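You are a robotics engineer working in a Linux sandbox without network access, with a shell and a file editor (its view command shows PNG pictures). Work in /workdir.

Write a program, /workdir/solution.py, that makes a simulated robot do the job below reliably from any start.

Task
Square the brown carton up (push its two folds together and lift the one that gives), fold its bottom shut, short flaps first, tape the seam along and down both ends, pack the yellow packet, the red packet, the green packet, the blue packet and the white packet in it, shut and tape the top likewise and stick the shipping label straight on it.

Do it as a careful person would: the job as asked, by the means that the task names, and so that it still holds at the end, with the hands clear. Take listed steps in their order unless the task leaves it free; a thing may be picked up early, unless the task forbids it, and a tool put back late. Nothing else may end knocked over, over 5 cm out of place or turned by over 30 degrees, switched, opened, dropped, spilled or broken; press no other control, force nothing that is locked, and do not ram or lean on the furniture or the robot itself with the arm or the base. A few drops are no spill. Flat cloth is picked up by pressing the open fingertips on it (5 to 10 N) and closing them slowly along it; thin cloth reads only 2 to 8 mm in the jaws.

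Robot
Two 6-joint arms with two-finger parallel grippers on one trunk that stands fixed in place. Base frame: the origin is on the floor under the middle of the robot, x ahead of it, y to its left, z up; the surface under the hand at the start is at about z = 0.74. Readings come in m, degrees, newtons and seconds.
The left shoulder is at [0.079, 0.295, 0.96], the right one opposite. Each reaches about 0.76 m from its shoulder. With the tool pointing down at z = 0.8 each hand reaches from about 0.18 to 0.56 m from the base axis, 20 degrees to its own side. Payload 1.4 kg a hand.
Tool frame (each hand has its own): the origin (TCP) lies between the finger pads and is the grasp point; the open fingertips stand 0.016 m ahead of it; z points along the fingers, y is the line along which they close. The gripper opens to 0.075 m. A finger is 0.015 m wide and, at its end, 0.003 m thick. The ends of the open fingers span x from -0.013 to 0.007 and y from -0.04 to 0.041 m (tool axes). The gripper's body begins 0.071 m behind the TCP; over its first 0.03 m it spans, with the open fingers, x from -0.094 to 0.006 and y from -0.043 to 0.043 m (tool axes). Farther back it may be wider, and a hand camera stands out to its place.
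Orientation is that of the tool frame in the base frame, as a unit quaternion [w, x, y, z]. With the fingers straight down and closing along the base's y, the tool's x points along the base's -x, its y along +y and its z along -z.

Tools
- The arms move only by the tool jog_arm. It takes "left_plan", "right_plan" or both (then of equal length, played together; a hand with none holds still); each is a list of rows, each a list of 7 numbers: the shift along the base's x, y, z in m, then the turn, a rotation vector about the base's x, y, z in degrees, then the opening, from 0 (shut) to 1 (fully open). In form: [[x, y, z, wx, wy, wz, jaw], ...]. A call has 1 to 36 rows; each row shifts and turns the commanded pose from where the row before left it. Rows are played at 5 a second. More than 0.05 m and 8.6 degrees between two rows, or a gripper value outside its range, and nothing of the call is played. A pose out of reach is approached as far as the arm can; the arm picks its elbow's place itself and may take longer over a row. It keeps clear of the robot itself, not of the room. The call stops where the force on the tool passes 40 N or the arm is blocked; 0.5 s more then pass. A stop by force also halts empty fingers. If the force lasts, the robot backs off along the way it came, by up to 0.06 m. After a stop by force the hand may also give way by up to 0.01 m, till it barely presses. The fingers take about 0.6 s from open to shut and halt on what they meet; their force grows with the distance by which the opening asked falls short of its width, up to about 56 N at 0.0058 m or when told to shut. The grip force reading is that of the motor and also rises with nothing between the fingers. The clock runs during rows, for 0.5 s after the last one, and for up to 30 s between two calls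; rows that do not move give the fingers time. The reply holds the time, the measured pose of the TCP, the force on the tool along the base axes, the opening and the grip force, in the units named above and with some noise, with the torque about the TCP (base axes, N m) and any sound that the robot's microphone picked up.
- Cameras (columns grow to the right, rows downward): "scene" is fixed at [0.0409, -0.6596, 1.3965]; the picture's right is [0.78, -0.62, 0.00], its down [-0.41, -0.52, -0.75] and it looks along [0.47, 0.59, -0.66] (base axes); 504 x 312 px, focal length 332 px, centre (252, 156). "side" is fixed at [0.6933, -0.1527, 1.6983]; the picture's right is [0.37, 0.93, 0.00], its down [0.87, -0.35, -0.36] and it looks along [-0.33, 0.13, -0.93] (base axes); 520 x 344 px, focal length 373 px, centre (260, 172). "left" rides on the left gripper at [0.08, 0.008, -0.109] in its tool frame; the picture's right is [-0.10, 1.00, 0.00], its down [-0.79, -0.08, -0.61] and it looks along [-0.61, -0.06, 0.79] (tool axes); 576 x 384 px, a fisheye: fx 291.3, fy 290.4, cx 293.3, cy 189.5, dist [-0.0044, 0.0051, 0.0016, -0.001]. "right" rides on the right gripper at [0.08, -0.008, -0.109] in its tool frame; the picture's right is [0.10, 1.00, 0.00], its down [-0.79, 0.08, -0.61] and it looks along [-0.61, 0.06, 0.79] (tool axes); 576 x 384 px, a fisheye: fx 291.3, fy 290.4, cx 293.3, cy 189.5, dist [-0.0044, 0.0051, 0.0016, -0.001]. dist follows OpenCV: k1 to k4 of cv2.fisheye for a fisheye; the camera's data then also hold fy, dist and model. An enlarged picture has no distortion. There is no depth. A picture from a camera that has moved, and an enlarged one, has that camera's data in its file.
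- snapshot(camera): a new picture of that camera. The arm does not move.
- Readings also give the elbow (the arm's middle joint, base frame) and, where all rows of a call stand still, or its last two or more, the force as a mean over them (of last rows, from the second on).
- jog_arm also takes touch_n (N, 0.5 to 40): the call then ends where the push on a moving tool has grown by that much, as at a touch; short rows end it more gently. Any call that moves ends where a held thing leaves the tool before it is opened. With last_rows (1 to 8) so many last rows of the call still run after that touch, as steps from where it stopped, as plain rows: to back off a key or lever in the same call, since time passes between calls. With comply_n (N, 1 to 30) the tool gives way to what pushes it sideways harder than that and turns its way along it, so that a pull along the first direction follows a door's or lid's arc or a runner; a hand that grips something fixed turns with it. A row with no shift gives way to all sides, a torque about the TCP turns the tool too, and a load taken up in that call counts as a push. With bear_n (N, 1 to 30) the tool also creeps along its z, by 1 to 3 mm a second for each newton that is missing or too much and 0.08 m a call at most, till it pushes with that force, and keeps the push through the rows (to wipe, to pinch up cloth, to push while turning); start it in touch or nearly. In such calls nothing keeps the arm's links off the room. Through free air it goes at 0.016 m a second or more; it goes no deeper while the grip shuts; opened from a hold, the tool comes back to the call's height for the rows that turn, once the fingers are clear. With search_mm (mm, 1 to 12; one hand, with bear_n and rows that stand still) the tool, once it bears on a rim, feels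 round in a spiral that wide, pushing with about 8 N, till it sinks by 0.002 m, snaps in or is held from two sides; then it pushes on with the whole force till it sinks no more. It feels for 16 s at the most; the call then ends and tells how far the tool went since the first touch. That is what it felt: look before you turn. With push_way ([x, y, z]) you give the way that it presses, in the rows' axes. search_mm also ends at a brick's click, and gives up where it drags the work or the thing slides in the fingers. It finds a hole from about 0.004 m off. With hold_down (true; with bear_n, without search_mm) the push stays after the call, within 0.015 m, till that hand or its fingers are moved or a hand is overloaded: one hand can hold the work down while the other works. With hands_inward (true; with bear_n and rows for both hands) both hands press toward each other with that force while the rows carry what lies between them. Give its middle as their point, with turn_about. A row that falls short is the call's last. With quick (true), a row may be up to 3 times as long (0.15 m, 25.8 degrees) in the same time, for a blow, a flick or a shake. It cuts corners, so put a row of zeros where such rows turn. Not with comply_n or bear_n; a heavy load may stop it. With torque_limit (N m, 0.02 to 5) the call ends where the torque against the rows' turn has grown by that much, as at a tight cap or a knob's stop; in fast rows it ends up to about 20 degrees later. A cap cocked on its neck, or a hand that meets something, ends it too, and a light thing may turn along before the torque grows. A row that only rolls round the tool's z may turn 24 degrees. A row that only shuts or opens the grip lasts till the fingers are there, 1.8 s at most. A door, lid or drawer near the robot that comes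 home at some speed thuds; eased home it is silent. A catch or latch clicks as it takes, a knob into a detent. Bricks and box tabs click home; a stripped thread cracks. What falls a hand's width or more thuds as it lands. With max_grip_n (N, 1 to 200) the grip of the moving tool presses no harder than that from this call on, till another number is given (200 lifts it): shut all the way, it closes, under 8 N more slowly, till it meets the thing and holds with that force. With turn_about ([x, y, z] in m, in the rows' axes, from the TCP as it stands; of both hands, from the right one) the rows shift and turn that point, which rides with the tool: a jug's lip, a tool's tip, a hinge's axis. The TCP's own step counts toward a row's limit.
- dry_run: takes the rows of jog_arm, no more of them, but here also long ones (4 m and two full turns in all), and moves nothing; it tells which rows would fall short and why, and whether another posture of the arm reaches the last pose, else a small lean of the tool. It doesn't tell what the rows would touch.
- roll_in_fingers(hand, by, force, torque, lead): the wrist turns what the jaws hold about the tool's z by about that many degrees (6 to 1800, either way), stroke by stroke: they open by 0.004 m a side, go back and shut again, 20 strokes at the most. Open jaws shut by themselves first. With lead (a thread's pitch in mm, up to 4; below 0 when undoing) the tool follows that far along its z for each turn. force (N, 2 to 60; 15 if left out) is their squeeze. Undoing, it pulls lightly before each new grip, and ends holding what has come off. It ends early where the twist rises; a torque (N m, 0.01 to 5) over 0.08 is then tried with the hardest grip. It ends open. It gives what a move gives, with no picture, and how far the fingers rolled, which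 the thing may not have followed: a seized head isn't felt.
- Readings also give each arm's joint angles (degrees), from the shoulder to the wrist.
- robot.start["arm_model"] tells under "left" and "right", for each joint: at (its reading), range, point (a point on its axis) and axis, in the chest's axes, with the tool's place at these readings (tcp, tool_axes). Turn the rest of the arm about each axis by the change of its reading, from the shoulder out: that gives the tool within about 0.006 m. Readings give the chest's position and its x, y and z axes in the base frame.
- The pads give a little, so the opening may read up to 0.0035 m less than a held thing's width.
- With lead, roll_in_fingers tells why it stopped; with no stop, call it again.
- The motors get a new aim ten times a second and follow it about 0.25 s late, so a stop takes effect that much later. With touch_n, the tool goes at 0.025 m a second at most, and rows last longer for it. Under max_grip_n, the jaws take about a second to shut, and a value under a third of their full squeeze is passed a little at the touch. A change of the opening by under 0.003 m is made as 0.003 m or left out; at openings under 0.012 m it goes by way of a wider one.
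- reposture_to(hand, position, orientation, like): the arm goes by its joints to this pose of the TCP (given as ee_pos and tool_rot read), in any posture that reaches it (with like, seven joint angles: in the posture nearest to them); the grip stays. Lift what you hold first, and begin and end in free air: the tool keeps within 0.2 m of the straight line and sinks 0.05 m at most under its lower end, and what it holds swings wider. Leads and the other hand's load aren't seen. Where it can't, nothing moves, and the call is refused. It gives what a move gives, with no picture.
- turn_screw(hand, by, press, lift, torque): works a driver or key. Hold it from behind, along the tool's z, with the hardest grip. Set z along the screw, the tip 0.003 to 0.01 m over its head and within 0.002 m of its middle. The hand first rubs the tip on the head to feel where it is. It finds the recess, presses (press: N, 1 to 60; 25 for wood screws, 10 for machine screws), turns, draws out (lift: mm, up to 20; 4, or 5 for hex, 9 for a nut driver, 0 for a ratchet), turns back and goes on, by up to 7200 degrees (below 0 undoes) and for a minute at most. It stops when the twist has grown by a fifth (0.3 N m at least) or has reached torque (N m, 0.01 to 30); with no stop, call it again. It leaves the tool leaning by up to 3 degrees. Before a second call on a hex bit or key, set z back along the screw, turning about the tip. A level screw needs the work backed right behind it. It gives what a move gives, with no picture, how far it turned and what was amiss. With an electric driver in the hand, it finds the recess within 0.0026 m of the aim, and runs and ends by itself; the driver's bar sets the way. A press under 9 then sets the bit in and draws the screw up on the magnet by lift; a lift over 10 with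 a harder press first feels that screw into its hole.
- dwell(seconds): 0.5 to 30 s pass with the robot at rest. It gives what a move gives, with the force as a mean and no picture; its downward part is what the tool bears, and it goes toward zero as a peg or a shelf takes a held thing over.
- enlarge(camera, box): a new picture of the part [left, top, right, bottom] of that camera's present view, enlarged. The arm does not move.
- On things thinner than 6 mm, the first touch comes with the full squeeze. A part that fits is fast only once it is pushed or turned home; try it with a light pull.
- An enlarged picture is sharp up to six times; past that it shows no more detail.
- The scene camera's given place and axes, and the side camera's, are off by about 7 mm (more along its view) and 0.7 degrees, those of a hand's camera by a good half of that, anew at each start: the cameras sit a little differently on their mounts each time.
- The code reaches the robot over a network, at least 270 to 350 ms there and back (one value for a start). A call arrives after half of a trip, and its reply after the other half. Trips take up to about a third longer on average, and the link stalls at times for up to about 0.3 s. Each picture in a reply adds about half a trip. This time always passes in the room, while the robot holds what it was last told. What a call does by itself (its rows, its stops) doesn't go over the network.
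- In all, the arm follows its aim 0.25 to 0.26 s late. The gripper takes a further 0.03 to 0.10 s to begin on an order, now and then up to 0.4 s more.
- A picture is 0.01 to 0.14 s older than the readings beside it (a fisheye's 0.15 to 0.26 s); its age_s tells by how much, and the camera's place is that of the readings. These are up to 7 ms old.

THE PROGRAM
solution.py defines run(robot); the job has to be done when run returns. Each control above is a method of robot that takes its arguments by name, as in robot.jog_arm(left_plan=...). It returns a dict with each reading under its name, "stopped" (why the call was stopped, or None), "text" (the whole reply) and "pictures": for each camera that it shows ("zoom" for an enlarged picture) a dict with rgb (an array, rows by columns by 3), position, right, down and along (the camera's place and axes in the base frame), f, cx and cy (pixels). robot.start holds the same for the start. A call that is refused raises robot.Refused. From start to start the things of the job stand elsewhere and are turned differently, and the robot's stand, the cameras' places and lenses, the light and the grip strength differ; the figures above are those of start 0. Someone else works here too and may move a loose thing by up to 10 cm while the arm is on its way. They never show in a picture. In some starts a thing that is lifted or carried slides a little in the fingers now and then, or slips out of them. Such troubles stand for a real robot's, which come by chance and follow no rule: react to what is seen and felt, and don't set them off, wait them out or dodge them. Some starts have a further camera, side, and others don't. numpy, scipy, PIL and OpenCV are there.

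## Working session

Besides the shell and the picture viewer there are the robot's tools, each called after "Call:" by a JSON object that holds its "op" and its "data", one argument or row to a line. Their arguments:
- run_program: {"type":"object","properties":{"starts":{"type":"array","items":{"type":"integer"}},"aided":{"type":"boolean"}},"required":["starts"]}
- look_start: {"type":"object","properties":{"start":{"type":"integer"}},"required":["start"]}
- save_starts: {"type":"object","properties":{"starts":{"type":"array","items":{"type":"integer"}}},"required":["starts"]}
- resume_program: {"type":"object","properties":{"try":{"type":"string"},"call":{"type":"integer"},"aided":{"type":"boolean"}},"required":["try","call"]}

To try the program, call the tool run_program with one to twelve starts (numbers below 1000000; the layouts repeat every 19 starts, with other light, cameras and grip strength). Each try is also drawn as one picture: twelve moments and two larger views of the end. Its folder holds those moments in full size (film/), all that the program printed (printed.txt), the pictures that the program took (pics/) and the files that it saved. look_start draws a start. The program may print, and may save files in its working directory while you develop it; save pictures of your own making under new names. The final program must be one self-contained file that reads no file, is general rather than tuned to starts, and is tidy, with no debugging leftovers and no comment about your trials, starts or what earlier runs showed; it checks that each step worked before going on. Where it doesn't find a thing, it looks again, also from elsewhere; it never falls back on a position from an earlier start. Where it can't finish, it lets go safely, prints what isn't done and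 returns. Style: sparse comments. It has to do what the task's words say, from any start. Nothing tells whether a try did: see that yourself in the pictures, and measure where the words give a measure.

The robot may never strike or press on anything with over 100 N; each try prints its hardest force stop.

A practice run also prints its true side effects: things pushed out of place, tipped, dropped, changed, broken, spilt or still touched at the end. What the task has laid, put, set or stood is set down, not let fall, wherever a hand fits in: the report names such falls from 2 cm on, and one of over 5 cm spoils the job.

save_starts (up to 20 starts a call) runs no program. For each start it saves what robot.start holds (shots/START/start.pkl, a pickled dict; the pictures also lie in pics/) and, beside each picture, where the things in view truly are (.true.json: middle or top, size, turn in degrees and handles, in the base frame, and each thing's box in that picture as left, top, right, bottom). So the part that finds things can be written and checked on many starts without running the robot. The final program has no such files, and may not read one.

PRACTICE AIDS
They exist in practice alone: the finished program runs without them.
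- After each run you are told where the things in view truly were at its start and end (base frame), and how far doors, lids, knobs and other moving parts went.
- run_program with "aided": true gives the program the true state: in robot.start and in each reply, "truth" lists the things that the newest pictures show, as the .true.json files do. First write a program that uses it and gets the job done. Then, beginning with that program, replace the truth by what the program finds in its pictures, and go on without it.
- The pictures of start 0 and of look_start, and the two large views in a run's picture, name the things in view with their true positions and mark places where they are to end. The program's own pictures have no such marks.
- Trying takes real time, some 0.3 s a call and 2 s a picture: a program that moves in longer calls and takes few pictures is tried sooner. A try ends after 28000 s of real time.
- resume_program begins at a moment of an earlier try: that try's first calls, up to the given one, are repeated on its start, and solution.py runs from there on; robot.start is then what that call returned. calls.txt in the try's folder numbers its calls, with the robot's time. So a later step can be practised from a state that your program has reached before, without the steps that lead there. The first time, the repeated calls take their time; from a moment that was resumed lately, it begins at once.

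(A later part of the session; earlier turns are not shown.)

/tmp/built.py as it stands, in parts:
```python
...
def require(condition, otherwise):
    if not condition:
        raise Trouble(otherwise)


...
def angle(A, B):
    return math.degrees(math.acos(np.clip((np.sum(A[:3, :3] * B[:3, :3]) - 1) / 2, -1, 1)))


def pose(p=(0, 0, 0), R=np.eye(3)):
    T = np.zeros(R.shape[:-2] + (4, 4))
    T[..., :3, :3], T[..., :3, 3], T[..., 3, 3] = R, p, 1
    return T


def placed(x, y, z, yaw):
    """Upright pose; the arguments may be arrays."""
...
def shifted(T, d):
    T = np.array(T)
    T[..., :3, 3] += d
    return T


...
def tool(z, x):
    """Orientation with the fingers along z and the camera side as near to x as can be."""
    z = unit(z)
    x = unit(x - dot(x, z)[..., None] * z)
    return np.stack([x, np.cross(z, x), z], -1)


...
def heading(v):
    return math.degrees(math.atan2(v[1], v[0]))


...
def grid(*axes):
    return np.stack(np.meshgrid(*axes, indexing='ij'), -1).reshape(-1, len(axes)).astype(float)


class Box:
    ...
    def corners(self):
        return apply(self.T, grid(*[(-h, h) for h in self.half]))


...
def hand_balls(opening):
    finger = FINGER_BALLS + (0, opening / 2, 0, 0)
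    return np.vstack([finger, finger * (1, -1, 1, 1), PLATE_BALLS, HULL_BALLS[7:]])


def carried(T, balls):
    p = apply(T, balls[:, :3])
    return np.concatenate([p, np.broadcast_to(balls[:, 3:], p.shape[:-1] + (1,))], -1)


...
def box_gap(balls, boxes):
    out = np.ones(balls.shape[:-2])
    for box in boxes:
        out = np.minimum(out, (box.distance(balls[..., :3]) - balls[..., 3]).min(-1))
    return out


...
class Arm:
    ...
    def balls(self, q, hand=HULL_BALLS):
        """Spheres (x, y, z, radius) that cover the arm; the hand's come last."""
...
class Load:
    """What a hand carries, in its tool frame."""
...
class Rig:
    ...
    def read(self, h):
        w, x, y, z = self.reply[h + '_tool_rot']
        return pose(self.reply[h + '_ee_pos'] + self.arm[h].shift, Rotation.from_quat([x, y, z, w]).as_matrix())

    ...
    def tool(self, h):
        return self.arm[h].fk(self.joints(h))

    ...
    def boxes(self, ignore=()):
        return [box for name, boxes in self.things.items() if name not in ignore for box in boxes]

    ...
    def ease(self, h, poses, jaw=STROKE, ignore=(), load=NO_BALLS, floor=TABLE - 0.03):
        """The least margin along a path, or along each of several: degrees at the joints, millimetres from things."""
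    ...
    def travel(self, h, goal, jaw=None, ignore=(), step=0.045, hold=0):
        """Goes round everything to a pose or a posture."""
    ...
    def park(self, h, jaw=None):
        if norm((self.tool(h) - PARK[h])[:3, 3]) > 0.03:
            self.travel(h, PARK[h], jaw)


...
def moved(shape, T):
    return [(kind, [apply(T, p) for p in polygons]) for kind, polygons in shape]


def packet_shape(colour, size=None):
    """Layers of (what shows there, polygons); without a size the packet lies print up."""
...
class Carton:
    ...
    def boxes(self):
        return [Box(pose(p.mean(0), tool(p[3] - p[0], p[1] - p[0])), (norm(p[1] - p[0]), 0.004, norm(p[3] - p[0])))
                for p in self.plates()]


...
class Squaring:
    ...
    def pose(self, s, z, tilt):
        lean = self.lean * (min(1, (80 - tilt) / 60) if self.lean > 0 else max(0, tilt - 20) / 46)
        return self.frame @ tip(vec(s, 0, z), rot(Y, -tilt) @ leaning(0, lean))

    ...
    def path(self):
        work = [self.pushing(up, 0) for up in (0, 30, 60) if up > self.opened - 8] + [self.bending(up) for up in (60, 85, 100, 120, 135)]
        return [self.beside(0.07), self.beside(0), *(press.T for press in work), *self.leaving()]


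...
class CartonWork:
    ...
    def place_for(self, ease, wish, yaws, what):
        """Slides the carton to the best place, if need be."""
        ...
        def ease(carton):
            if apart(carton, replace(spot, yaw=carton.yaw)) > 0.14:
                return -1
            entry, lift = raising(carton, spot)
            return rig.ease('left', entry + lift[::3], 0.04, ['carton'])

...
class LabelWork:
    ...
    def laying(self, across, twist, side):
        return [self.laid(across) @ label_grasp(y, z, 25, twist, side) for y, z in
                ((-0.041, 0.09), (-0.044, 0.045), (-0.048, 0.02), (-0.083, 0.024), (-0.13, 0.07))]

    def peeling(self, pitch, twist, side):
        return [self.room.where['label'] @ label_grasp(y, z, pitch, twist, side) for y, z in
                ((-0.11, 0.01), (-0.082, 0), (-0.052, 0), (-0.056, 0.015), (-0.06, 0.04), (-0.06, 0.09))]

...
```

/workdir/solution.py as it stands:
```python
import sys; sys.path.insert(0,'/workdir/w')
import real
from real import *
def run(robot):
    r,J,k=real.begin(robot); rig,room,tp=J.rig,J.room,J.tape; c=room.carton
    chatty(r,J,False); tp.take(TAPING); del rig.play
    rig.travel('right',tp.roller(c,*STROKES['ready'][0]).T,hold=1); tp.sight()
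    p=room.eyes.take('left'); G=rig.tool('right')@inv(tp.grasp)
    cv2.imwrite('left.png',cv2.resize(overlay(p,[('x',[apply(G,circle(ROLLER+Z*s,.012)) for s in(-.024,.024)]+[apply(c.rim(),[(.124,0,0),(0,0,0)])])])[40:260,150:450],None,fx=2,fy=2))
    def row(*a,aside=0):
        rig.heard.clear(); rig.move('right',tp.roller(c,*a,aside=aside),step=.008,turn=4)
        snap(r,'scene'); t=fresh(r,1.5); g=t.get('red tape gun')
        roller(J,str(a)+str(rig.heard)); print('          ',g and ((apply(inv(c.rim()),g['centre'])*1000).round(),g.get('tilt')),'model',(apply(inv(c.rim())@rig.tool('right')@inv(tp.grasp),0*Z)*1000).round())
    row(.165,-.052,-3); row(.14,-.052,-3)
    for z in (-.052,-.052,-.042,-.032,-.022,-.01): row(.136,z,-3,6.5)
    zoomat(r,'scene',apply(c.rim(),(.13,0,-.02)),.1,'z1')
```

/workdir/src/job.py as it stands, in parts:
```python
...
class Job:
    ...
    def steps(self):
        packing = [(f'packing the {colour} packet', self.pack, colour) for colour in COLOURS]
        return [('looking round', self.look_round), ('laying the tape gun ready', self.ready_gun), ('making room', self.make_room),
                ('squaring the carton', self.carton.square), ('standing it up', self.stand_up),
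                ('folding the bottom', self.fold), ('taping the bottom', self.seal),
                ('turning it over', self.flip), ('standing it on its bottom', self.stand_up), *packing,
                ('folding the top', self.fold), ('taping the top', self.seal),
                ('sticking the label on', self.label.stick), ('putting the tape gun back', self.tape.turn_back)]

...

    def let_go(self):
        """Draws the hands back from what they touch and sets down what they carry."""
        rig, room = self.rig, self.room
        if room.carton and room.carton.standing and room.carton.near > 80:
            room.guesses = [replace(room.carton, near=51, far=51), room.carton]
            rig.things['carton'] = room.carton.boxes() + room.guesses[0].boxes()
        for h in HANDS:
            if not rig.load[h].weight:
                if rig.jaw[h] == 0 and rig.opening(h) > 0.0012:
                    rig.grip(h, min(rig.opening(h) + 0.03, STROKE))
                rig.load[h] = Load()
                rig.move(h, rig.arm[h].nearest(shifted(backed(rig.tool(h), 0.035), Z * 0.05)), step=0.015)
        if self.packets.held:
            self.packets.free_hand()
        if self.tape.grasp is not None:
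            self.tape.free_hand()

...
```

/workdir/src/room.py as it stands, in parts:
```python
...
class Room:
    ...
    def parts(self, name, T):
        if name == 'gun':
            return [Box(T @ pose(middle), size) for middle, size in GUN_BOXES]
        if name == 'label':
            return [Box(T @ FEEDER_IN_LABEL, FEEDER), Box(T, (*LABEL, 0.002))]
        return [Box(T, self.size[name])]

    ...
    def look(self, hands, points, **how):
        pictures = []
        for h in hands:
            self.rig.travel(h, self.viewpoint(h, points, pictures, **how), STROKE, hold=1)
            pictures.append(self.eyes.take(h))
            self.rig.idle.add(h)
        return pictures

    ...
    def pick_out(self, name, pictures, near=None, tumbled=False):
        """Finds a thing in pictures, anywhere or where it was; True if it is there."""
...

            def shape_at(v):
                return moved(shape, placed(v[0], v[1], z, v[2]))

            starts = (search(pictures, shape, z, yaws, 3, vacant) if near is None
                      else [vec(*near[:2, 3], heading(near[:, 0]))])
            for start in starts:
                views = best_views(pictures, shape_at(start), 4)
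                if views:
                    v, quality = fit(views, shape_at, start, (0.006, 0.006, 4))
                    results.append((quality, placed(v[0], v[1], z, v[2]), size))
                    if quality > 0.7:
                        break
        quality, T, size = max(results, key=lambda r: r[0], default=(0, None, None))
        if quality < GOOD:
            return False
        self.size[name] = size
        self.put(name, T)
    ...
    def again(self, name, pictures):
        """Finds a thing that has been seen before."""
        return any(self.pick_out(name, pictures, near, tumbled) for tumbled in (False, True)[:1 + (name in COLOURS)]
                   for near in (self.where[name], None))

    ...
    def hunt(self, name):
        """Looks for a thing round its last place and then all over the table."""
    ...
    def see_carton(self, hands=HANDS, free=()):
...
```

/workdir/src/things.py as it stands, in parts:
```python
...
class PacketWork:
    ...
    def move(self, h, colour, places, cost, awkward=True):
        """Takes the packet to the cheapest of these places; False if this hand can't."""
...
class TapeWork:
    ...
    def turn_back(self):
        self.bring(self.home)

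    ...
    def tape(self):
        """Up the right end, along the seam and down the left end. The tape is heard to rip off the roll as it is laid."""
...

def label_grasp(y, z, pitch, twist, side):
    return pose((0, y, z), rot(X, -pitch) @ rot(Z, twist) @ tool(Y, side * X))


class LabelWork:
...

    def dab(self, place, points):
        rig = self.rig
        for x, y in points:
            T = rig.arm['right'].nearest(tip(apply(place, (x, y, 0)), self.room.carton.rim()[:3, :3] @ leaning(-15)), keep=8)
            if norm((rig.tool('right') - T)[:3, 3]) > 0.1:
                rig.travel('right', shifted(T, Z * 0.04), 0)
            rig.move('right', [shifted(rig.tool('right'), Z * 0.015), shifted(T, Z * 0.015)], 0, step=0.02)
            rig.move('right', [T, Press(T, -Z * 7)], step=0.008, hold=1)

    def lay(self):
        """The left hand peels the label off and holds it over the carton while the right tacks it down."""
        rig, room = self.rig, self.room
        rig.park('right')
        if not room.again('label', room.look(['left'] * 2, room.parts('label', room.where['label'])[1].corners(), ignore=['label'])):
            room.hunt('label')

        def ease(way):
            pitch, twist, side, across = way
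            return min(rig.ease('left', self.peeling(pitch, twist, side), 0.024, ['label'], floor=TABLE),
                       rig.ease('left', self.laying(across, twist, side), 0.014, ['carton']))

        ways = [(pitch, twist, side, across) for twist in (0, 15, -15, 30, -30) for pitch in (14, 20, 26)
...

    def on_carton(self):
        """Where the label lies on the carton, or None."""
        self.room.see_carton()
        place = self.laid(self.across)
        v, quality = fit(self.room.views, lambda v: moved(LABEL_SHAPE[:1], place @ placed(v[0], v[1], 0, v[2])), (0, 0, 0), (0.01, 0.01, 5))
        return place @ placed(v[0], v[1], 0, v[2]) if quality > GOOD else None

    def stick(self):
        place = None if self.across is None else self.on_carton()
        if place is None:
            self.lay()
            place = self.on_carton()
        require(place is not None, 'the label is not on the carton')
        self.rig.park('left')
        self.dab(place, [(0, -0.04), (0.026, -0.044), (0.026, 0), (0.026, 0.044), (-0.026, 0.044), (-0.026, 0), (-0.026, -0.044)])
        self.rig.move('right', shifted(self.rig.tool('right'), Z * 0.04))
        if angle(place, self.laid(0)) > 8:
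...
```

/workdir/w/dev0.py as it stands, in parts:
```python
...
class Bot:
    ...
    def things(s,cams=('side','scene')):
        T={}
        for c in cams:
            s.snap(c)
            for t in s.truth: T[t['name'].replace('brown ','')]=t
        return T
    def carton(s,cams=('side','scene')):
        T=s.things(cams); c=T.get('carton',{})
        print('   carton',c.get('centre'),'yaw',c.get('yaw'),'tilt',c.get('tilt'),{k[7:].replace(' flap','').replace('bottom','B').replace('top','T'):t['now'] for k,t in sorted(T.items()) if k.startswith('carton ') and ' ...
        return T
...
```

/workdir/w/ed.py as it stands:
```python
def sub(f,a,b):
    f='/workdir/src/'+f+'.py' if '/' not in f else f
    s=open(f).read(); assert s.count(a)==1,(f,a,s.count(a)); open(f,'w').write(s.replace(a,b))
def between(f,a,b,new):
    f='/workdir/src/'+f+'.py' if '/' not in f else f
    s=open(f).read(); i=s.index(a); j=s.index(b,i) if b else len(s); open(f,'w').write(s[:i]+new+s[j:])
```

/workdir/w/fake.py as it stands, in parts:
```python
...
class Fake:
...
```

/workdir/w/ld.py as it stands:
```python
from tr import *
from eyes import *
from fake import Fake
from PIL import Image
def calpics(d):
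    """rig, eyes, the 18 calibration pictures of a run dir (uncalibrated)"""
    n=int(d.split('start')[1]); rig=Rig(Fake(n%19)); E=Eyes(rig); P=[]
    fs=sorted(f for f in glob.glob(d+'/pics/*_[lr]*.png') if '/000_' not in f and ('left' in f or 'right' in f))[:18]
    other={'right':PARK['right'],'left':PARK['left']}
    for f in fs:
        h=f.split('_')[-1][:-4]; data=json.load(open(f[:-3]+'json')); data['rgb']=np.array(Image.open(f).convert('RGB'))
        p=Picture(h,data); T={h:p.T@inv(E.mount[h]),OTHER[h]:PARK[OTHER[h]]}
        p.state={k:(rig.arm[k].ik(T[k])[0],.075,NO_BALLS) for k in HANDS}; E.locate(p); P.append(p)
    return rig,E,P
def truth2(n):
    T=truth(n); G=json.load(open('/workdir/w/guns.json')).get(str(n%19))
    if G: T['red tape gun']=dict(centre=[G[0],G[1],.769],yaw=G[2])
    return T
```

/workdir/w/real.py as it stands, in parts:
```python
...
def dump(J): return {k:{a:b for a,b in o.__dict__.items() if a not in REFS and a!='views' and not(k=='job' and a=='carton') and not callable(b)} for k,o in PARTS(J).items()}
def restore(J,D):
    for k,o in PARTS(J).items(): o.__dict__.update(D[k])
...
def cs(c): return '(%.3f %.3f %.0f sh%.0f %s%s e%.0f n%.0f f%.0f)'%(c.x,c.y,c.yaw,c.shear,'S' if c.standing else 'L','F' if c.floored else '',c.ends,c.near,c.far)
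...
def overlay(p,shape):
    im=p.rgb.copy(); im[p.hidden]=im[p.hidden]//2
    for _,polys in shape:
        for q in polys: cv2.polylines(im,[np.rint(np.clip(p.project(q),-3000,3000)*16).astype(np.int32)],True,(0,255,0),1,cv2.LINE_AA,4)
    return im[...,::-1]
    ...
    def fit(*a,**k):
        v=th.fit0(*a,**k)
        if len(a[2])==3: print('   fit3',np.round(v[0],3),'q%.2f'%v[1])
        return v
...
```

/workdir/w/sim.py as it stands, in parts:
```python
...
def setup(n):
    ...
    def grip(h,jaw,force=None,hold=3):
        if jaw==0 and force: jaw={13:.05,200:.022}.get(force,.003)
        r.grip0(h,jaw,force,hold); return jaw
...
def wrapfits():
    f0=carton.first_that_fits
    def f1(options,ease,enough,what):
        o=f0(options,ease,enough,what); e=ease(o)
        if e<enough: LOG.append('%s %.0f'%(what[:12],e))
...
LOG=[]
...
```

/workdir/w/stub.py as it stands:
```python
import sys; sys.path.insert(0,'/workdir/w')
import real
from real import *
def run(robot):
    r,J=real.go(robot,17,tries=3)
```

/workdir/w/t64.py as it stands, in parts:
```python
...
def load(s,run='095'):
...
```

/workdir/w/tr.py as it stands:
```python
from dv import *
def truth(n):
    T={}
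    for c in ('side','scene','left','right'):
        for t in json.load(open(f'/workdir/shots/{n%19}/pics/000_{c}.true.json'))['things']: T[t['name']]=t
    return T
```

```bash
cd /workdir/w; cat > t100.py <<'EOF'
from sim import *
import copy
for n in map(int,sys.argv[1:]):
    f,J=setup(n); R=J.room; r=J.rig
    steps=J.steps()
    for what,step,*a in steps[1:16]: step(*a)
    import real
    pickle.dump(real.dump(J),open('/tmp/pre_label%d.pkl'%n,'wb'))
EOF
python3 t100.py 7 & python3 t100.py 15; wait
cat > t101.py <<'EOF'
from sim import *
import real
for n in map(int,sys.argv[1:]):
    f,J=setup(n); R=J.room; r=J.rig; real.restore(J,pickle.load(open('/tmp/pre_label%d.pkl'%n,'rb'))); L=J.label
    print(n,'label',R.where['label'][:3,3].round(3),heading(R.where['label'][:,0]),real.cs(R.carton),'leaflet',r.things['leaflet'][0].T[:3,3].round(2),'wood',R.wood)
    for side in(-1,1):
      for twist in(0,15,-15,30,-30,45,-45):
        row=[]
        for pitch in(14,20,26,35):
            P=np.array(L.peeling(pitch,twist,side)); q,m=r.arm['left'].ik(P)
            row.append('%4.0f/%4.0f'%(m.min(),r.ease('left',P,.024,['label'],floor=TABLE)))
        print(side,'%3d'%twist,*row,'| lay',*['%.0f'%r.ease('left',L.laying(a,twist,side),.014,['carton']) for a in(-.044,.044)])
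EOF
python3 t101.py 7 15; python3 - <<'EOF'
import sys; sys.path.insert(0,'/workdir/w')
from ld import *
for n in range(19):
    t=truth2(n)['shipping label']; print(n,np.round(t['centre'],3),t['yaw'],end=' | ')
EOF
```

```text
7 label [0.53  0.044 0.815] -59.00000000000001 (0.435 -0.175 -41 sh0 SF e90 n90 f90) leaflet [ 0.7  -0.29  0.85] wood 0.2
-1   0   12/ -33   18/ -26   24/ -15   28/ -13 | lay 40 35
-1  15  -83/ -83  -68/ -68  -58/ -58  -57/ -57 | lay 34 38
-1 -15   18/ -35   23/ -23   28/ -13   37/ -12 | lay 37 32
-1  30 -164/-164 -151/-151 -143/-143 -138/-138 | lay 22 34
-1 -30   29/ -20   34/ -16   38/ -13   45/ -13 | lay 35 30
-1  45 -229/-229 -222/-222 -215/-215 -208/-208 | lay -3 20
-1 -45   12/ -14   20/ -14   28/ -13   39/ -10 | lay 33 26
1   0  -62/ -62  -60/ -60  -58/ -58  -56/ -56 | lay 19 26
1  15  -32/ -32  -42/ -42  -49/ -49  -57/ -57 | lay 14 22
1 -15  -12/ -12  -21/ -21  -27/ -27  -33/ -33 | lay 23 29
1  30  -56/ -56  -47/ -47  -42/ -42  -40/ -40 | lay 3 16
1 -30    6/ -12   -2/  -2   -9/  -9  -17/ -17 | lay 25 24
1  45 -123/-123 -117/-117 -111/-111 -110/-110 | lay -25 2
1 -45   -2/  -2    5/   5   -0/  -0   -8/  -8 | lay 27 9
15 label [0.577 0.002 0.815] -72.0 (0.435 -0.175 -41 sh0 SF e90 n90 f90) leaflet [ 0.7  -0.29  0.85] wood 0.2
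-1   0   18/ -33   23/ -26   28/ -15   34/ -14 | lay 40 35
-1  15  -18/ -18  -22/ -22  -33/ -33  -48/ -48 | lay 34 38
-1 -15   31/ -35   35/ -23   39/ -13   46/ -14 | lay 37 32
-1  30 -156/-156 -143/-143 -140/-140 -142/-142 | lay 22 34
-1 -30   26/ -33   36/ -23   45/ -13   59/ -13 | lay 35 30
-1  45 -257/-257 -247/-247 -240/-240 -233/-233 | lay -3 19
-1 -45   13/ -13   21/ -13   29/ -12   40/ -13 | lay 33 26
1   0   -9/  -9  -18/ -18  -23/ -23  -28/ -28 | lay 19 26
1  15  -58/ -58  -56/ -56  -54/ -54  -51/ -51 | lay 14 22
1 -15    7/ -14    0/ -11   -6/  -6  -13/ -13 | lay 23 29
1  30  -44/ -44  -41/ -41  -49/ -49  -59/ -59 | lay 3 16
1 -30   12/ -12    8/   2    3/   2   -4/  -4 | lay 25 32
1  45 -137/-137 -130/-130 -124/-124 -125/-125 | lay -25 2
1 -45    5/ -10   12/   2    7/   7    1/   1 | lay 27 22
0 [0.582 0.194 0.815] -97.0 | 1 [0.55  0.215 0.815] -90.0 | 2 [0.6   0.165 0.815] -90.0 | 3 [0.65  0.065 0.815] -90.0 | 4 [0.661 0.161 0.815] -68.0 | 5 [0.706 0.071 0.815] -119.0 | 6 [0.638 0.049 0.815] -97.0 | 7 [0.53  0.044 0.815] -59.0 | 8 [0.604 0.192 0.815] -100.0 | 9 [0.544 0.173 0.815] -101.0 | 10 [0.709 0.185 0.815] -72.0 | 11 [0.59  0.187 0.815] -75.0 | 12 [0.6   0.171 0.815] -116.0 | 13 [0.54  0.11  0.815] -94.0 | 14 [0.63  0.108 0.815] -70.0 | 15 [0.577 0.002 0.815] -72.0 | 16 [0.571 0.088 0.815] -75.0 | 17 [0.622 0.228 0.815] -95.0 | 18 [0.7   0.015 0.815] -90.0 | 
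```

```bash
cd /workdir/w; python3 - <<'EOF'
from ed import *
between('things','def label_grasp','    def dab(self','''def label_grasp(y, z, pitch, twist):
    return pose((0, y, z), rot(X, -pitch) @ rot(Z, twist) @ tool(Y, -X))


def label_place(carton, across):
    return carton.rim() @ placed(0, across, 0, -90)


def laying(place, twist):
    return [place @ label_grasp(y, z, 25, twist) for y, z in ((-0.041, 0.09), (-0.044, 0.045), (-0.048, 0.02), (-0.083, 0.024), (-0.13, 0.07))]


def peeling(label, pitch, twist):
    return [label @ label_grasp(y, z, pitch, twist) for y, z in
            ((-0.11, 0.01), (-0.082, 0), (-0.052, 0), (-0.056, 0.015), (-0.06, 0.04), (-0.06, 0.09))]


class LabelWork:
    def __init__(self, rig, room):
        self.rig, self.room = rig, room
        self.across = None

    def find(self):
        room = self.room
        if not room.again('label', room.look(['left'] * 2, room.parts('label', room.where['label'])[1].corners(), ignore=['label'])):
            room.hunt('label')

    def best_way(self, carton):
        """How easily the label gets on to a carton that stands there, and the way: pitch, twist, side of the seam."""
        rig, arm, ways = self.rig, self.rig.arm['left'], grid((14, 20, 26), (0, 15, -15, 30, -30), (-0.044, 0.044))
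        peel = np.array([peeling(self.room.where['label'], pitch, twist) for pitch, twist, _ in ways])
        lay = np.array([laying(label_place(carton, across), twist) for _, twist, across in ways])
        ease = np.min([rig.ease('left', peel, 0.024, ['label', 'carton'], floor=TABLE), rig.ease('left', lay, 0.014, ['carton']),
                       1000 * box_gap(arm.balls(arm.ik(peel)[0], hand_balls(0.024)), carton.boxes()).min(-1)], 0)
        best = np.argmax(np.minimum(ease, 8) - np.abs(ways) @ (0.02, 0.02, 0))
        return ease[best], ways[best]

''')
between('things','        rig.park(\'right\')\n        if not room.again(\'label\'','    def on_carton','''        pitch, twist, self.across = self.best_way(room.carton)[1]
        place = label_place(room.carton, self.across)
        peel, lay = peeling(room.where['label'], pitch, twist), laying(place, twist)
        rig.park('right')
        rig.travel('left', peel[0], 0.026)
        rig.move('left', peel[1:3], step=0.008, hold=1)
        rig.grip('left', 0, 20, hold=6)
        rig.move('left', peel[3:], step=0.008)
        rig.load['left'] = Load(carried(inv(label_grasp(-0.052, 0, 0, twist)),
                                        np.array([(x, y, z, 0.02) for x in (-0.02, 0.02) for y, z in ((0, -0.008), (0.035, -0.022))])))
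        rig.travel('left', lay[0])
        rig.load['left'] = Load()
        rig.move('left', lay[1:3], step=0.008, hold=1)
        self.dab(place, [(0, 0.04), (0, 0)])
        rig.grip('left', 0.014, hold=4)
        rig.move('left', lay[3], step=0.005, hold=1)
        rig.move('left', lay[4], step=0.02)
        rig.move('right', shifted(rig.tool('right'), Z * 0.04))

''')
s=open('/workdir/src/things.py').read()
i=s.index('    def on_carton')
s=s[:i]+'''    def on_carton(self):
        """Where the label lies on the carton, or None."""
        if self.across is None:
            return None
        place = label_place(self.room.see_carton(), self.across)
        v, quality = fit(self.room.views, lambda v: moved(LABEL_SHAPE[:1], place @ placed(v[0], v[1], 0, v[2])), (0, 0, 0), (0.01, 0.01, 5))
        return place @ placed(v[0], v[1], 0, v[2]) if quality > GOOD else None

    def press_on(self, place):
        self.rig.park('left')
        self.dab(place, [(0, -0.04), (0.026, -0.044), (0.026, 0), (0.026, 0.044), (-0.026, 0.044), (-0.026, 0), (-0.026, -0.044)])
        self.rig.move('right', shifted(self.rig.tool('right'), Z * 0.04))
        askew = angle(place, label_place(self.room.carton, 0))
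        if askew > 8:
            print(f'The label lies {askew:.0f} degrees askew.')
'''
open('/workdir/src/things.py','w').write(s)
sub('job',"self.label.stick)","self.stick_label)")
sub('job',"    def let_go(self):",'''    def stick_label(self):
        label = self.label
        place = label.on_carton()
        if place is None:
            label.find()
            self.carton.place_for(lambda carton: label.best_way(carton)[0], self.room.carton, (-40, -55, -70, -85), 'take the label')
            label.lay()
            place = label.on_carton()
        require(place is not None, 'the label is not on the carton')
        label.press_on(place)

    def let_go(self):''')
EOF
cat > t101.py <<'EOF'
from sim import *
import real,traceback
wrapfits()
for n in map(int,sys.argv[1:]):
    f,J=setup(n); R=J.room; r=J.rig; real.restore(J,pickle.load(open('/tmp/pre_label%d.pkl'%n,'rb'))); L=J.label; t0=time.process_time()
    try: J.stick_label(); J.tape.turn_back()
    except Trouble as e: print(n,'FAIL',e,[l.name+':%d'%l.lineno for l in traceback.extract_tb(e.__traceback__)[1:]])
    print(n,real.cs(R.carton),L.best_way(R.carton),LOG,time.process_time()-t0)
EOF
python3 t101.py 7 15
```

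```text
7 FAIL left hand out of reach: row 10 q [ 23.  16.  88.  93. 148.  76.] ['stick_label:87', 'find:385', 'look:87', 'travel:226', 'play:113']
7 (0.435 -0.175 -41 sh0 SF e90 n90 f90) (np.float64(-12.969607973234913), array([ 26.   , -15.   ,  -0.044])) [] 0.16578621299999996
15 FAIL right hand out of reach: row 5 q [ 54.  17.  79.  90. 116.  25.] ['stick_label:88', 'place_for:257', 'slide:229', 'travel_both:242', 'travel:226', 'play:113']
15 (0.435 -0.175 -41 sh0 SF e90 n90 f90) (np.float64(-12.69776293752919), array([ 26.   , -30.   ,  -0.044])) [] 4.396121237
```

```bash
cd /workdir/w; (python3 sim.py 7 3 5 6 16 13 > /tmp/s1.txt 2>&1 & python3 sim.py 15 18 12 14 4 10 > /tmp/s2.txt 2>&1; wait); cat /tmp/s1.txt /tmp/s2.txt
```

```text
7 | lW | drag(0.33 -0.26 -94) | slide(0.36 -0.28 -90) | | | slide(0.41 -0.18 -80) | | lY rY | rR | rG | lB rB | lW rW | | | slide(0.35 -0.24 -40) | | t [1005] cpu 22
3 | lY lG rW lW | | | | | slide(0.42 -0.18 -75) | | rY | rR | lG rG | lB rB | lW rW | | | | | t [1024] cpu 15
5 | lY lG rW lW | | | | | slide(0.42 -0.18 -75) | | lY rY | rR | lG rG | lB rB | lW rW | | | | | t [1037] cpu 16
6 | lY lG rW lW | | slide(0.47 -0.28 -80) | | | slide(0.42 -0.18 -75) | | lY rY | rR | lG rG | lB rB | lW rW | | | | | t [1044] cpu 16
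16 | lG lW | drag(0.35 -0.20 -80) | slide(0.39 -0.22 -80) | | | slide(0.41 -0.18 -75) | | lY rY | lR rR | lG rG | lB rB | lW rW | | | | | t [1050] cpu 22
13 | lG rW lW | | slide(0.36 -0.24 -90) | | | slide(0.42 -0.18 -75) | | lY rY | lR rR | lG rG | lB rB | lW rW | | | | | t [1074] cpu 21
15 | lY lG lW | | slide(0.36 -0.28 -90) | | | slide(0.41 -0.18 -75) | | lY rY | lR rR | lG rG | lB rB | lW rW | | | slide(0.39 -0.26 -40) | | t [1065] cpu 25
18 | lY lG rW lW | | slide(0.45 -0.28 -90) | slide(0.41 -0.18 -40) | | slide(0.42 -0.18 -75) | | rY | lR rR | lG rG | lB rB | lW rW | | | | | t [1077] cpu 15
12 | | | slide(0.39 -0.22 -80) | | | slide(0.41 -0.18 -75) | | lY rY | lR rR | lG rG | lB rB | lW rW | | | | | t [994] cpu 18
14 | lG rW lW | | slide(0.36 -0.24 -90) | | | slide(0.42 -0.18 -75) | | lY rY | rR | lG rG | lB rB | lW rW | | | | | t [1042] cpu 18
4 | lY rW lW | | | slide(0.41 -0.18 -40) | | slide(0.42 -0.18 -75) | | lY rY | lR rR | lG rG | lB rB | lW rW | | | | | t [1041] cpu 15
10 | lY lW | | | | | slide(0.42 -0.18 -75) | | rY | lR rR | lG rG | lB rB | lW rW | | | | | t [1001] cpu 15
```

```bash
cd /workdir/w; cat t68.py; python3 t68.py 095_start2 2>&1 | tail -12; sed -n 1,75p ../src/sight.py
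```

```text
"""regression of pick_out on saved pictures"""
from ld import *
import pickle, real, room as roomm
from job import *
f0=roomm.fit; Q=[]
def fit(*a,**k): v=f0(*a,**k); Q.append(v[1]); return v
roomm.fit=fit
J=Job(Fake(0)); out=[]
for f in sorted(sum((glob.glob('/workdir/runs/%s*/see*.pkl'%a) for a in sys.argv[1:]),[])):
    pics,name,a,k,D,T=pickle.load(open(f,'rb'))
    if name not in COLOURS: continue
    real.restore(J,D); Q.clear(); ok=J.room.pick_out(name,pics,*a,**k); t=T.get(real.NAMES[name])
    e=norm(J.room.where[name][:2,3]-t['centre'][:2])*1000 if t and ok else -1
    out.append((max(Q,default=0),e))
    if not ok or e>6 or e<0 or max(Q)<.62: print(f[14:],name,len(pics),[x is not None and x is not False for x in a],ok,'q%.2f e%.0f'%out[-1],t and t.get('tilt'))
o=np.array(out); print(len(o),'median q',np.median(o[:,0]),'median err',np.median(o[:,1]))
095_start2/see68.pkl white 1 [True] True q0.83 e24 0
095_start2/see72.pkl white 3 [False, True] True q0.69 e298 0
3 median q 0.810502827167511 median err 23.726542860012675
from shapes import *

# ---------------------------------------------------------------- finding things

TINTS = {'card': (57, 15, 0.28, 1.5), 'red': (3, 24, 0.5, 3), 'yellow': (80, 10, 0.55, 3), 'green': (135, 35, 0.32, 3),
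         'blue': (-138, 35, 0.3, 3), 'disc': (61, 9, 0.42, 0.88), 'tape': (64, 12, 0.68, 3),
         'orange': (48, 28, 0.17, 3), 'handle': (2, 20, 0.28, 3)}


def ramp(value, middle, width):
    return np.clip((value - middle) / width + 0.5, 0, 1)


class Colours:
    """How well each pixel of a picture goes with each kind of surface, from 0 to 1."""

    def __init__(self, picture):
        rgb = (picture.rgb + np.float32(4)) / np.float32(picture.grey)
        a, b = np.log(rgb[..., 0] / rgb[..., 1]), np.log(rgb[..., 1] / rgb[..., 2])
        self.hue, self.strength, self.light = np.degrees(np.arctan2(b, a)), np.hypot(a, b), rgb.mean(-1)
        plain = np.float32((self.strength < 0.09) & (self.light > 0.45) & (self.light < 1.25) & ~picture.hidden)
        wide = [cv2.blur(cv2.blur(m, (41, 41)), (41, 41)) for m in (plain * self.light, plain)]
        self.above_table = self.light * (wide[1] + 0.02) / (wide[0] + 0.02)

    def share(self, kind):
        if kind in TINTS:
            hue, span, least, most = TINTS[kind]
            return (ramp(-np.abs(wrap(self.hue - hue)), -span, 6) * ramp(self.strength, least, 0.12)
                    * ramp(-self.strength, -most, 0.1) * ramp(self.light, 0.16, 0.06))
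        if kind == 'table':
            return ramp(-self.strength, -0.13, 0.06) * ramp(self.light, 0.45, 0.1) * ramp(-self.light, -1.35, 0.15)
        if kind == 'lit':
            return ramp(self.light, 0.68, 0.1)
        if kind == 'white':
            return ramp(self.above_table, 1.2, 0.12) * ramp(-self.strength, -0.4, 0.15)
        if kind == 'paper':
            return cv2.morphologyEx(self.share('white'), cv2.MORPH_CLOSE, np.ones((5, 5)))
        if kind == 'feeder':
            dark = ramp(-self.light, -0.8, 0.2) * ramp(-self.strength, -0.3, 0.1)
            return cv2.morphologyEx(np.maximum(dark, self.share('white')), cv2.MORPH_CLOSE, np.ones((5, 5)))
        if kind == 'roll':
            return np.minimum((self.share('tape') + self.share('orange')) / 2 + self.share('handle'), 1)
        colour, face = kind.split()
        parts = [colour, 'disc', 'red' if colour in ('yellow', 'white') else 'white']
        own = np.minimum(sum(map(self.share, parts)), 1)
        return cv2.morphologyEx(own, cv2.MORPH_CLOSE, np.ones((3, 3) if face == 'top' else (7, 7)))


def evidence(picture, kind):
    if picture.colours is None:
        picture.colours = Colours(picture)
    return np.float32(2 * picture.colours.share(kind) - 1) * ~picture.hidden


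def paint(mask, picture, polygons, corner=0):
    uv = np.clip(picture.project(np.vstack(polygons)) - corner, -3000, 3000)
    for part in np.split(np.rint(uv * 16).astype(np.int32), np.cumsum([len(p) for p in polygons[:-1]], dtype=int)):
        cv2.fillPoly(mask, [part], 1, shift=4)
    return mask


class Window:
    """The part of a picture round a shape; polygons that are given as unknown speak neither for nor against it."""

    def __init__(self, picture, shape, reach, unknown):
        points = np.vstack([p for _, polygons in shape for p in polygons])
        uv, border = picture.project(points), 12 + 300 * reach / norm(points - picture.T[:3, 3]).min()
        self.picture = picture
        self.lo = np.clip(uv.min(0) - border, 0, (picture.w - 1, picture.h - 1)).astype(int)
        hi = np.clip(uv.max(0) + border, self.lo + 1, (picture.w, picture.h)).astype(int)
        part = np.s_[self.lo[1]:hi[1], self.lo[0]:hi[0]]
        self.known = np.float32(~picture.hidden[part])
        if unknown:
            self.known *= 1 - paint(np.zeros_like(self.known), picture, unknown, self.lo)
        self.maps = [evidence(picture, kind)[part] * self.known for kind, _ in shape]
```

```bash
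cd /workdir/w; cat > t102.py <<'EOF'
from ld import *
import pickle, real
from job import *
J=Job(Fake(0))
pics,name,a,k,D,T=pickle.load(open('/workdir/runs/095_start2/see72.pkl','rb'))
real.restore(J,D); R=J.room; print(R.where['gun'][:3,3],R.where['white'][:3,3],R.size['white'],list(J.rig.things),R.missing,T.get('white packet'))
R.pick_out(name,pics,*a,**k); print(R.where['white'][:3,3],R.size['white'])
cv2.imwrite('/tmp/a.jpg',np.hstack([real.overlay(p,moved(packet_shape('white',R.size['white']),R.where['white'])) for p in pics]))
EOF
python3 t102.py
```

```text
[ 0.4283 -0.4929  0.769 ] [ 0.5004 -0.3476  0.7875] [0.05  0.034 0.095] ['leaflet', 'label', 'blue', 'red', 'yellow', 'white', 'carton', 'gun', 'green'] set() {'name': 'white packet', 'centre': [0.594, -0.065, 0.757], 'size': [0.095, 0.05, 0.034], 'yaw': 83.0, 'tilt': 0, 'foot_top_z': [0.74, 0.774], 'at': 174.4}
[ 0.5004 -0.3476  0.7875] [0.05  0.034 0.095]
```

View /tmp/a.jpg

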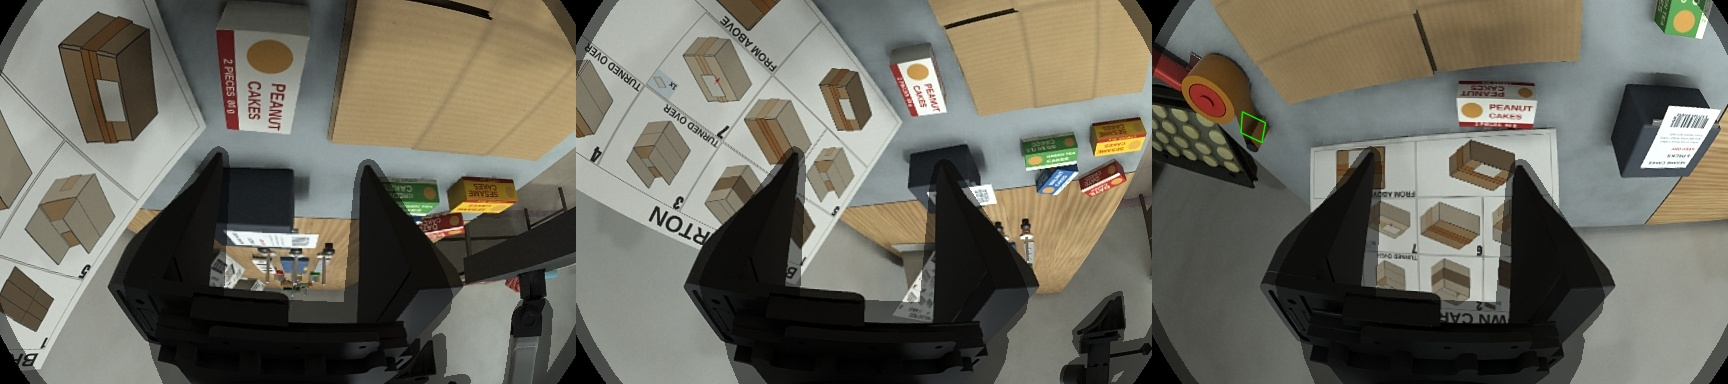

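```bash
cd /workdir/w; python3 - <<'EOF'
from ed import *
sub('room',"                if views:\n","                if len(views) > tumbled:\n")
EOF
python3 t68.py 095_start2 | tail -3
cp stub.py ../solution.py
```

```text
095_start2/see68.pkl white 1 [True] True q0.83 e24 0
095_start2/see72.pkl white 3 [False, True] False q0.27 e-1 0
3 median q 0.810502827167511 median err 5.203060553157224
```

Call:
{"op": "run_program", "data": {
  "starts": [11,12,13,14,15,16,17,18,0,2,7],
  "aided": true
}}

```text
start 11: the program ran to its end; ended at 410 s after 176 calls; force stops 0; side effects: none; picture: runs/098_start11/film.png
truly, at the start (base frame, m): brown carton middle [0.386, -0.099, 0.742], turned -52.0 degrees; yellow packet middle [0.337, 0.125, 0.757], turned -91.0 degrees; brown carton inside top [0.351, -0.127, 0.828], turned -52.0 degrees; red packet middle [0.309, 0.215, 0.757], turned 1.0 degrees; green packet middle [0.448, 0.207, 0.757], turned -173.0 degrees; blue packet middle [0.463, 0.1, 0.757], turned -59.0 degrees; white packet middle [0.601, 0.008, 0.757], turned -82.0 degrees; shipping label middle [0.59, 0.187, 0.815], turned -75.0 degrees; brown carton left bottom flap middle [0.294, -0.127, 0.749], turned to 0.0 degrees (shut 90.0, open 0.0); brown carton left wall middle [0.364, -0.072, 0.749], turned to 2.0 degrees (shut 90.0, open 0.0); brown carton front bottom flap middle [0.313, -0.157, 0.742], turned to 0.0 degrees (shut 90.0, open 0.0); brown carton left top flap middle [0.435, -0.016, 0.749], turned to 0.0 degrees (shut 90.0, open 0.0); brown carton front top flap middle [0.46, -0.041, 0.742], turned to 0.0 degrees (shut 90.0, open 0.0); label feeder middle [0.616, 0.194, 0.777], turned -75.0 degrees; brown carton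 back bottom flap middle [0.418, -0.291, 0.752], turned to 0.0 degrees (shut 90.0, open 0.0); brown carton back wall middle [0.491, -0.233, 0.752], turned to 178.0 degrees (shut 90.0, open 0.0)
truly, at the end (base frame, m): yellow packet middle [0.279, 0.127, 0.757], turned 19.0 degrees; brown carton inside top [0.351, -0.127, 0.828], turned -52.0 degrees; red packet middle [0.309, 0.215, 0.757], turned 1.0 degrees; green packet middle [0.448, 0.207, 0.757], turned -173.0 degrees; blue packet middle [0.463, 0.1, 0.757], turned -59.0 degrees; white packet middle [0.384, -0.022, 0.766], turned 159.0 degrees; shipping label middle [0.59, 0.187, 0.815], turned -75.0 degrees; brown carton left top flap middle [0.436, -0.016, 0.748], turned to 0.1 degrees (shut 90.0, open 0.0); brown carton front top flap middle [0.46, -0.041, 0.742], turned to 0.0 degrees (shut 90.0, open 0.0); brown carton left wall middle [0.365, -0.071, 0.749], turned to 2.0 degrees (shut 90.0, open 0.0); brown carton back bottom flap middle [0.418, -0.291, 0.752], turned to 0.0 degrees (shut 90.0, open 0.0); brown carton right bottom flap middle [0.442, -0.316, 0.745], turned to -0.0 degrees (shut 90.0, open 0.0); brown carton front bottom flap middle [0.313, -0.157, 0.742], turned to 0.0 degrees (shut 90.0, open 0.0); brown carton left bottom flap middle [0.294, -0.127, 0.749], turned to 0.0 degrees (shut 90.0, open 0.0); brown carton back wall middle [0.491, -0.233, 0.752], turned to 178.0 degrees (shut 90.0, open 0.0); brown carton back top flap middle [0.565, -0.175, 0.752], turned to 0.0 degrees (shut 90.0, open 0.0)
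truly, parts that move: brown carton left bottom flap turns from 90 (shut) to 0 (open) degrees: 0 at the start, 0 to 0 on the way, 0 at the end; brown carton left wall turns from 90 (shut) to 0 (open) degrees: 2 at the start, 2 to 2 on the way, 2 at the end; brown carton front bottom flap turns from 90 (shut) to 0 (open) degrees: 0 at the start, 0 to 0 on the way, 0 at the end; brown carton left top flap turns from 90 (shut) to 0 (open) degrees: 0 at the start, 0 to 0.1 on the way, 0.1 at the end; brown carton front top flap turns from 90 (shut) to 0 (open) degrees: 0 at the start, 0 to 0 on the way, 0 at the end; brown carton back bottom flap turns from 90 (shut) to 0 (open) degrees: 0 at the start, 0 to 0 on the way, 0 at the end; brown carton back wall turns from 90 (shut) to 0 (open) degrees: 178 at the start, 178 to 178 on the way, 178 at the end; brown carton back top flap turns from 90 (shut) to 0 (open) degrees: 0 at the start, 0 to 0 on the way, 0 at the end

start 12: the program ran to its end; ended at 1143 s after 433 calls; force stops 0; side effects: none; picture: runs/098_start12/film.png
truly, at the start (base frame, m): brown carton middle [0.331, -0.113, 0.742], turned -69.0 degrees; yellow packet middle [0.237, 0.094, 0.757], turned -118.0 degrees; brown carton inside top [0.289, -0.129, 0.828], turned -69.0 degrees; red packet middle [0.251, 0.258, 0.757], turned -127.0 degrees; green packet middle [0.382, 0.134, 0.757], turned -98.0 degrees; blue packet middle [0.445, 0.248, 0.757], turned -7.0 degrees; white packet middle [0.458, 0.118, 0.757], turned -93.0 degrees; shipping label middle [0.6, 0.171, 0.815], turned -116.0 degrees; brown carton left wall middle [0.318, -0.08, 0.749], turned to 2.0 degrees (shut 90.0, open 0.0); brown carton left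 bottom flap middle [0.234, -0.112, 0.749], turned to 0.0 degrees (shut 90.0, open 0.0); brown carton front bottom flap middle [0.243, -0.146, 0.742], turned to 0.0 degrees (shut 90.0, open 0.0); brown carton left top flap middle [0.402, -0.047, 0.749], turned to 0.0 degrees (shut 90.0, open 0.0); brown carton front top flap middle [0.418, -0.079, 0.742], turned to 0.0 degrees (shut 90.0, open 0.0); brown carton back wall middle [0.392, -0.271, 0.752], turned to 178.0 degrees (shut 90.0, open 0.0); brown carton back bottom flap middle [0.304, -0.305, 0.752], turned to 0.0 degrees (shut 90.0, open 0.0); brown carton back top flap middle [0.479, -0.237, 0.752], turned to 0.0 degrees (shut 90.0, open 0.0)
truly, at the end (base frame, m): brown carton middle [0.485, -0.103, 0.792], turned -41.0 degrees; yellow packet middle [0.501, -0.184, 0.764], turned -38.0 degrees; brown carton inside top [0.428, -0.168, 0.748], turned -41.0 degrees; red packet middle [0.458, -0.234, 0.764], turned -40.0 degrees; green packet middle [0.421, -0.123, 0.764], turned 141.0 degrees; blue packet middle [0.382, -0.172, 0.764], turned 140.0 degrees; white packet middle [0.434, 0.074, 0.757], turned 159.0 degrees; shipping label middle [0.6, 0.171, 0.815], turned -116.0 degrees; brown carton front top flap middle [0.485, -0.104, 0.886], turned to 1.2 degrees (shut 90.0, open 0.0); brown carton left top flap middle [0.339, -0.091, 0.882], turned to 1.2 degrees (shut 90.0, open 0.0); brown carton left wall middle [0.339, -0.091, 0.792], turned to 87.8 degrees (shut 90.0, open 0.0); label feeder middle [0.623, 0.16, 0.777], turned -116.0 degrees; brown carton left bottom flap middle [0.372, -0.118, 0.746], turned to 89.9 degrees (shut 90.0, open 0.0); brown carton front bottom flap middle [0.457,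 -0.135, 0.742], turned to 90.1 degrees (shut 90.0, open 0.0); brown carton back top flap middle [0.376, -0.238, 0.886], turned to 0.3 degrees (shut 90.0, open 0.0); brown carton right top flap middle [0.523, -0.25, 0.882], turned to -0.1 degrees (shut 90.0, open 0.0)
truly, parts that move: brown carton left wall turns from 90 (shut) to 0 (open) degrees: 2 at the start, 2 to 135 on the way, 87.8 at the end; brown carton left bottom flap turns from 90 (shut) to 0 (open) degrees: 0 at the start, 0 to 129.6 on the way, 89.9 at the end; brown carton front bottom flap turns from 90 (shut) to 0 (open) degrees: 0 at the start, -1.7 to 90.3 on the way, 90.1 at the end; brown carton left top flap turns from 90 (shut) to 0 (open) degrees: 0 at the start, 0 to 1.5 on the way, 1.2 at the end; brown carton front top flap turns from 90 (shut) to 0 (open) degrees: 0 at the start, -8.2 to 1.4 on the way, 1.2 at the end; brown carton back wall turns from 90 (shut) to 0 (open) degrees: 178 at the start, 45 to 178 on the way, 92.2 at the end; brown carton back bottom flap turns from 90 (shut) to 0 (open) degrees: 0 at the start, -7.9 to 90.3 on the way, 90.1 at the end; brown carton back top flap turns from 90 (shut) to 0 (open) degrees: 0 at the start, -2.3 to 3.2 on the way, 0.3 at the end

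start 13: the program ran to its end; ended at 859 s after 289 calls; force stops 0; side effects: ct gun is still touched; picture: runs/098_start13/film.png
truly, at the start (base frame, m): brown carton middle [0.36, -0.137, 0.742], turned -99.0 degrees; yellow packet middle [0.298, 0.08, 0.757], turned -147.0 degrees; brown carton inside top [0.316, -0.13, 0.828], turned -99.0 degrees; red packet middle [0.28, 0.185, 0.757], turned -19.0 degrees; green packet middle [0.424, 0.063, 0.757], turned -55.0 degrees; blue packet middle [0.51, 0.239, 0.757], turned 91.0 degrees; white packet middle [0.578, -0.065, 0.757], turned -101.0 degrees; shipping label middle [0.54, 0.11, 0.815], turned -94.0 degrees; brown carton left bottom flap middle [0.277, -0.088, 0.749], turned to 0.0 degrees (shut 90.0, open 0.0); brown carton front bottom flap middle [0.268, -0.123, 0.742], turned to 0.0 degrees (shut 90.0, open 0.0); brown carton left wall middle [0.366, -0.102, 0.749], turned to 2.0 degrees (shut 90.0, open 0.0); brown carton left top flap middle [0.455, -0.116, 0.749], turned to 0.0 degrees (shut 90.0, open 0.0); brown carton back bottom flap middle [0.242, -0.291, 0.752], turned to 0.0 degrees (shut 90.0, open 0.0); brown carton front top flap middle [0.453, -0.151, 0.742], turned to 0.0 degrees (shut 90.0, open 0.0); brown carton back wall middle [0.335, -0.305, 0.752], turned to 178.0 degrees (shut 90.0, open 0.0); brown carton right bottom flap middle [0.241, -0.326, 0.745], turned to -0.0 degrees (shut 90.0, open 0.0)
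truly, at the end (base frame, m): brown carton middle [0.359, -0.27, 0.876], turned -34.0 degrees; yellow packet middle [0.298, 0.08, 0.757], turned -147.0 degrees; brown carton inside top [0.408, -0.199, 0.921], turned -34.0 degrees; red packet middle [0.28, 0.185, 0.757], turned -19.0 degrees; green packet middle [0.431, 0.099, 0.757], turned -1.0 degrees; blue packet middle [0.51, 0.239, 0.757], turned 91.0 degrees; white packet middle [0.405, 0.2, 0.757], turned 99.0 degrees; shipping label middle [0.54, 0.11, 0.815], turned -94.0 degrees; red tape gun middle [0.431, -0.227, 1.08], turned 148.0 degrees; brown carton left bottom flap middle [0.345, -0.157, 0.923], turned to 90.0 degrees (shut 90.0, open 0.0); brown carton front bottom flap middle [0.384, -0.235, 0.927], turned to 90.2 degrees (shut 90.0, open 0.0); brown carton back bottom flap middle [0.437, -0.166, 0.927], turned to 90.2 degrees (shut 90.0, open 0.0); brown carton right bottom flap middle [0.476, -0.243, 0.923], turned to 90.0 degrees (shut 90.0, open 0.0); brown carton left wall middle [0.31, -0.132, 0.876], turned to 88.0 degrees (shut 90.0, open 0.0); brown carton back wall middle [0.462, -0.13, 0.876], turned to 92.0 degrees (shut 90.0, open 0.0); brown carton right wall middle [0.511, -0.269, 0.876], turned to 88.0 degrees (shut 90.0, open 0.0)
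truly, parts that move: brown carton left bottom flap turns from 90 (shut) to 0 (open) degrees: 0 at the start, 0 to 117.2 on the way, 90 at the end; brown carton front bottom flap turns from 90 (shut) to 0 (open) degrees: 0 at the start, -1.5 to 90.3 on the way, 90.2 at the end; brown carton left wall turns from 90 (shut) to 0 (open) degrees: 2 at the start, 2 to 135 on the way, 88 at the end; brown carton left top flap turns from 90 (shut) to 0 (open) degrees: 0 at the start, 0 to 3.8 on the way, 1.1 at the end; brown carton back bottom flap turns from 90 (shut) to 0 (open) degrees: 0 at the start, -7.9 to 90.3 on the way, 90.2 at the end; brown carton front top flap turns from 90 (shut) to 0 (open) degrees: 0 at the start, 0 to 3.6 on the way, 2.1 at the end; brown carton back wall turns from 90 (shut) to 0 (open) degrees: 178 at the start, 45 to 178 on the way, 92 at the end; brown carton right bottom flap turns from 90 (shut) to 0 (open) degrees: -0 at the start, -0 to 121.3 on the way, 90 at the end

start 14: the program ran to its end; ended at 678 s after 268 calls; force stops 0; side effects: none; picture: runs/098_start14/film.png
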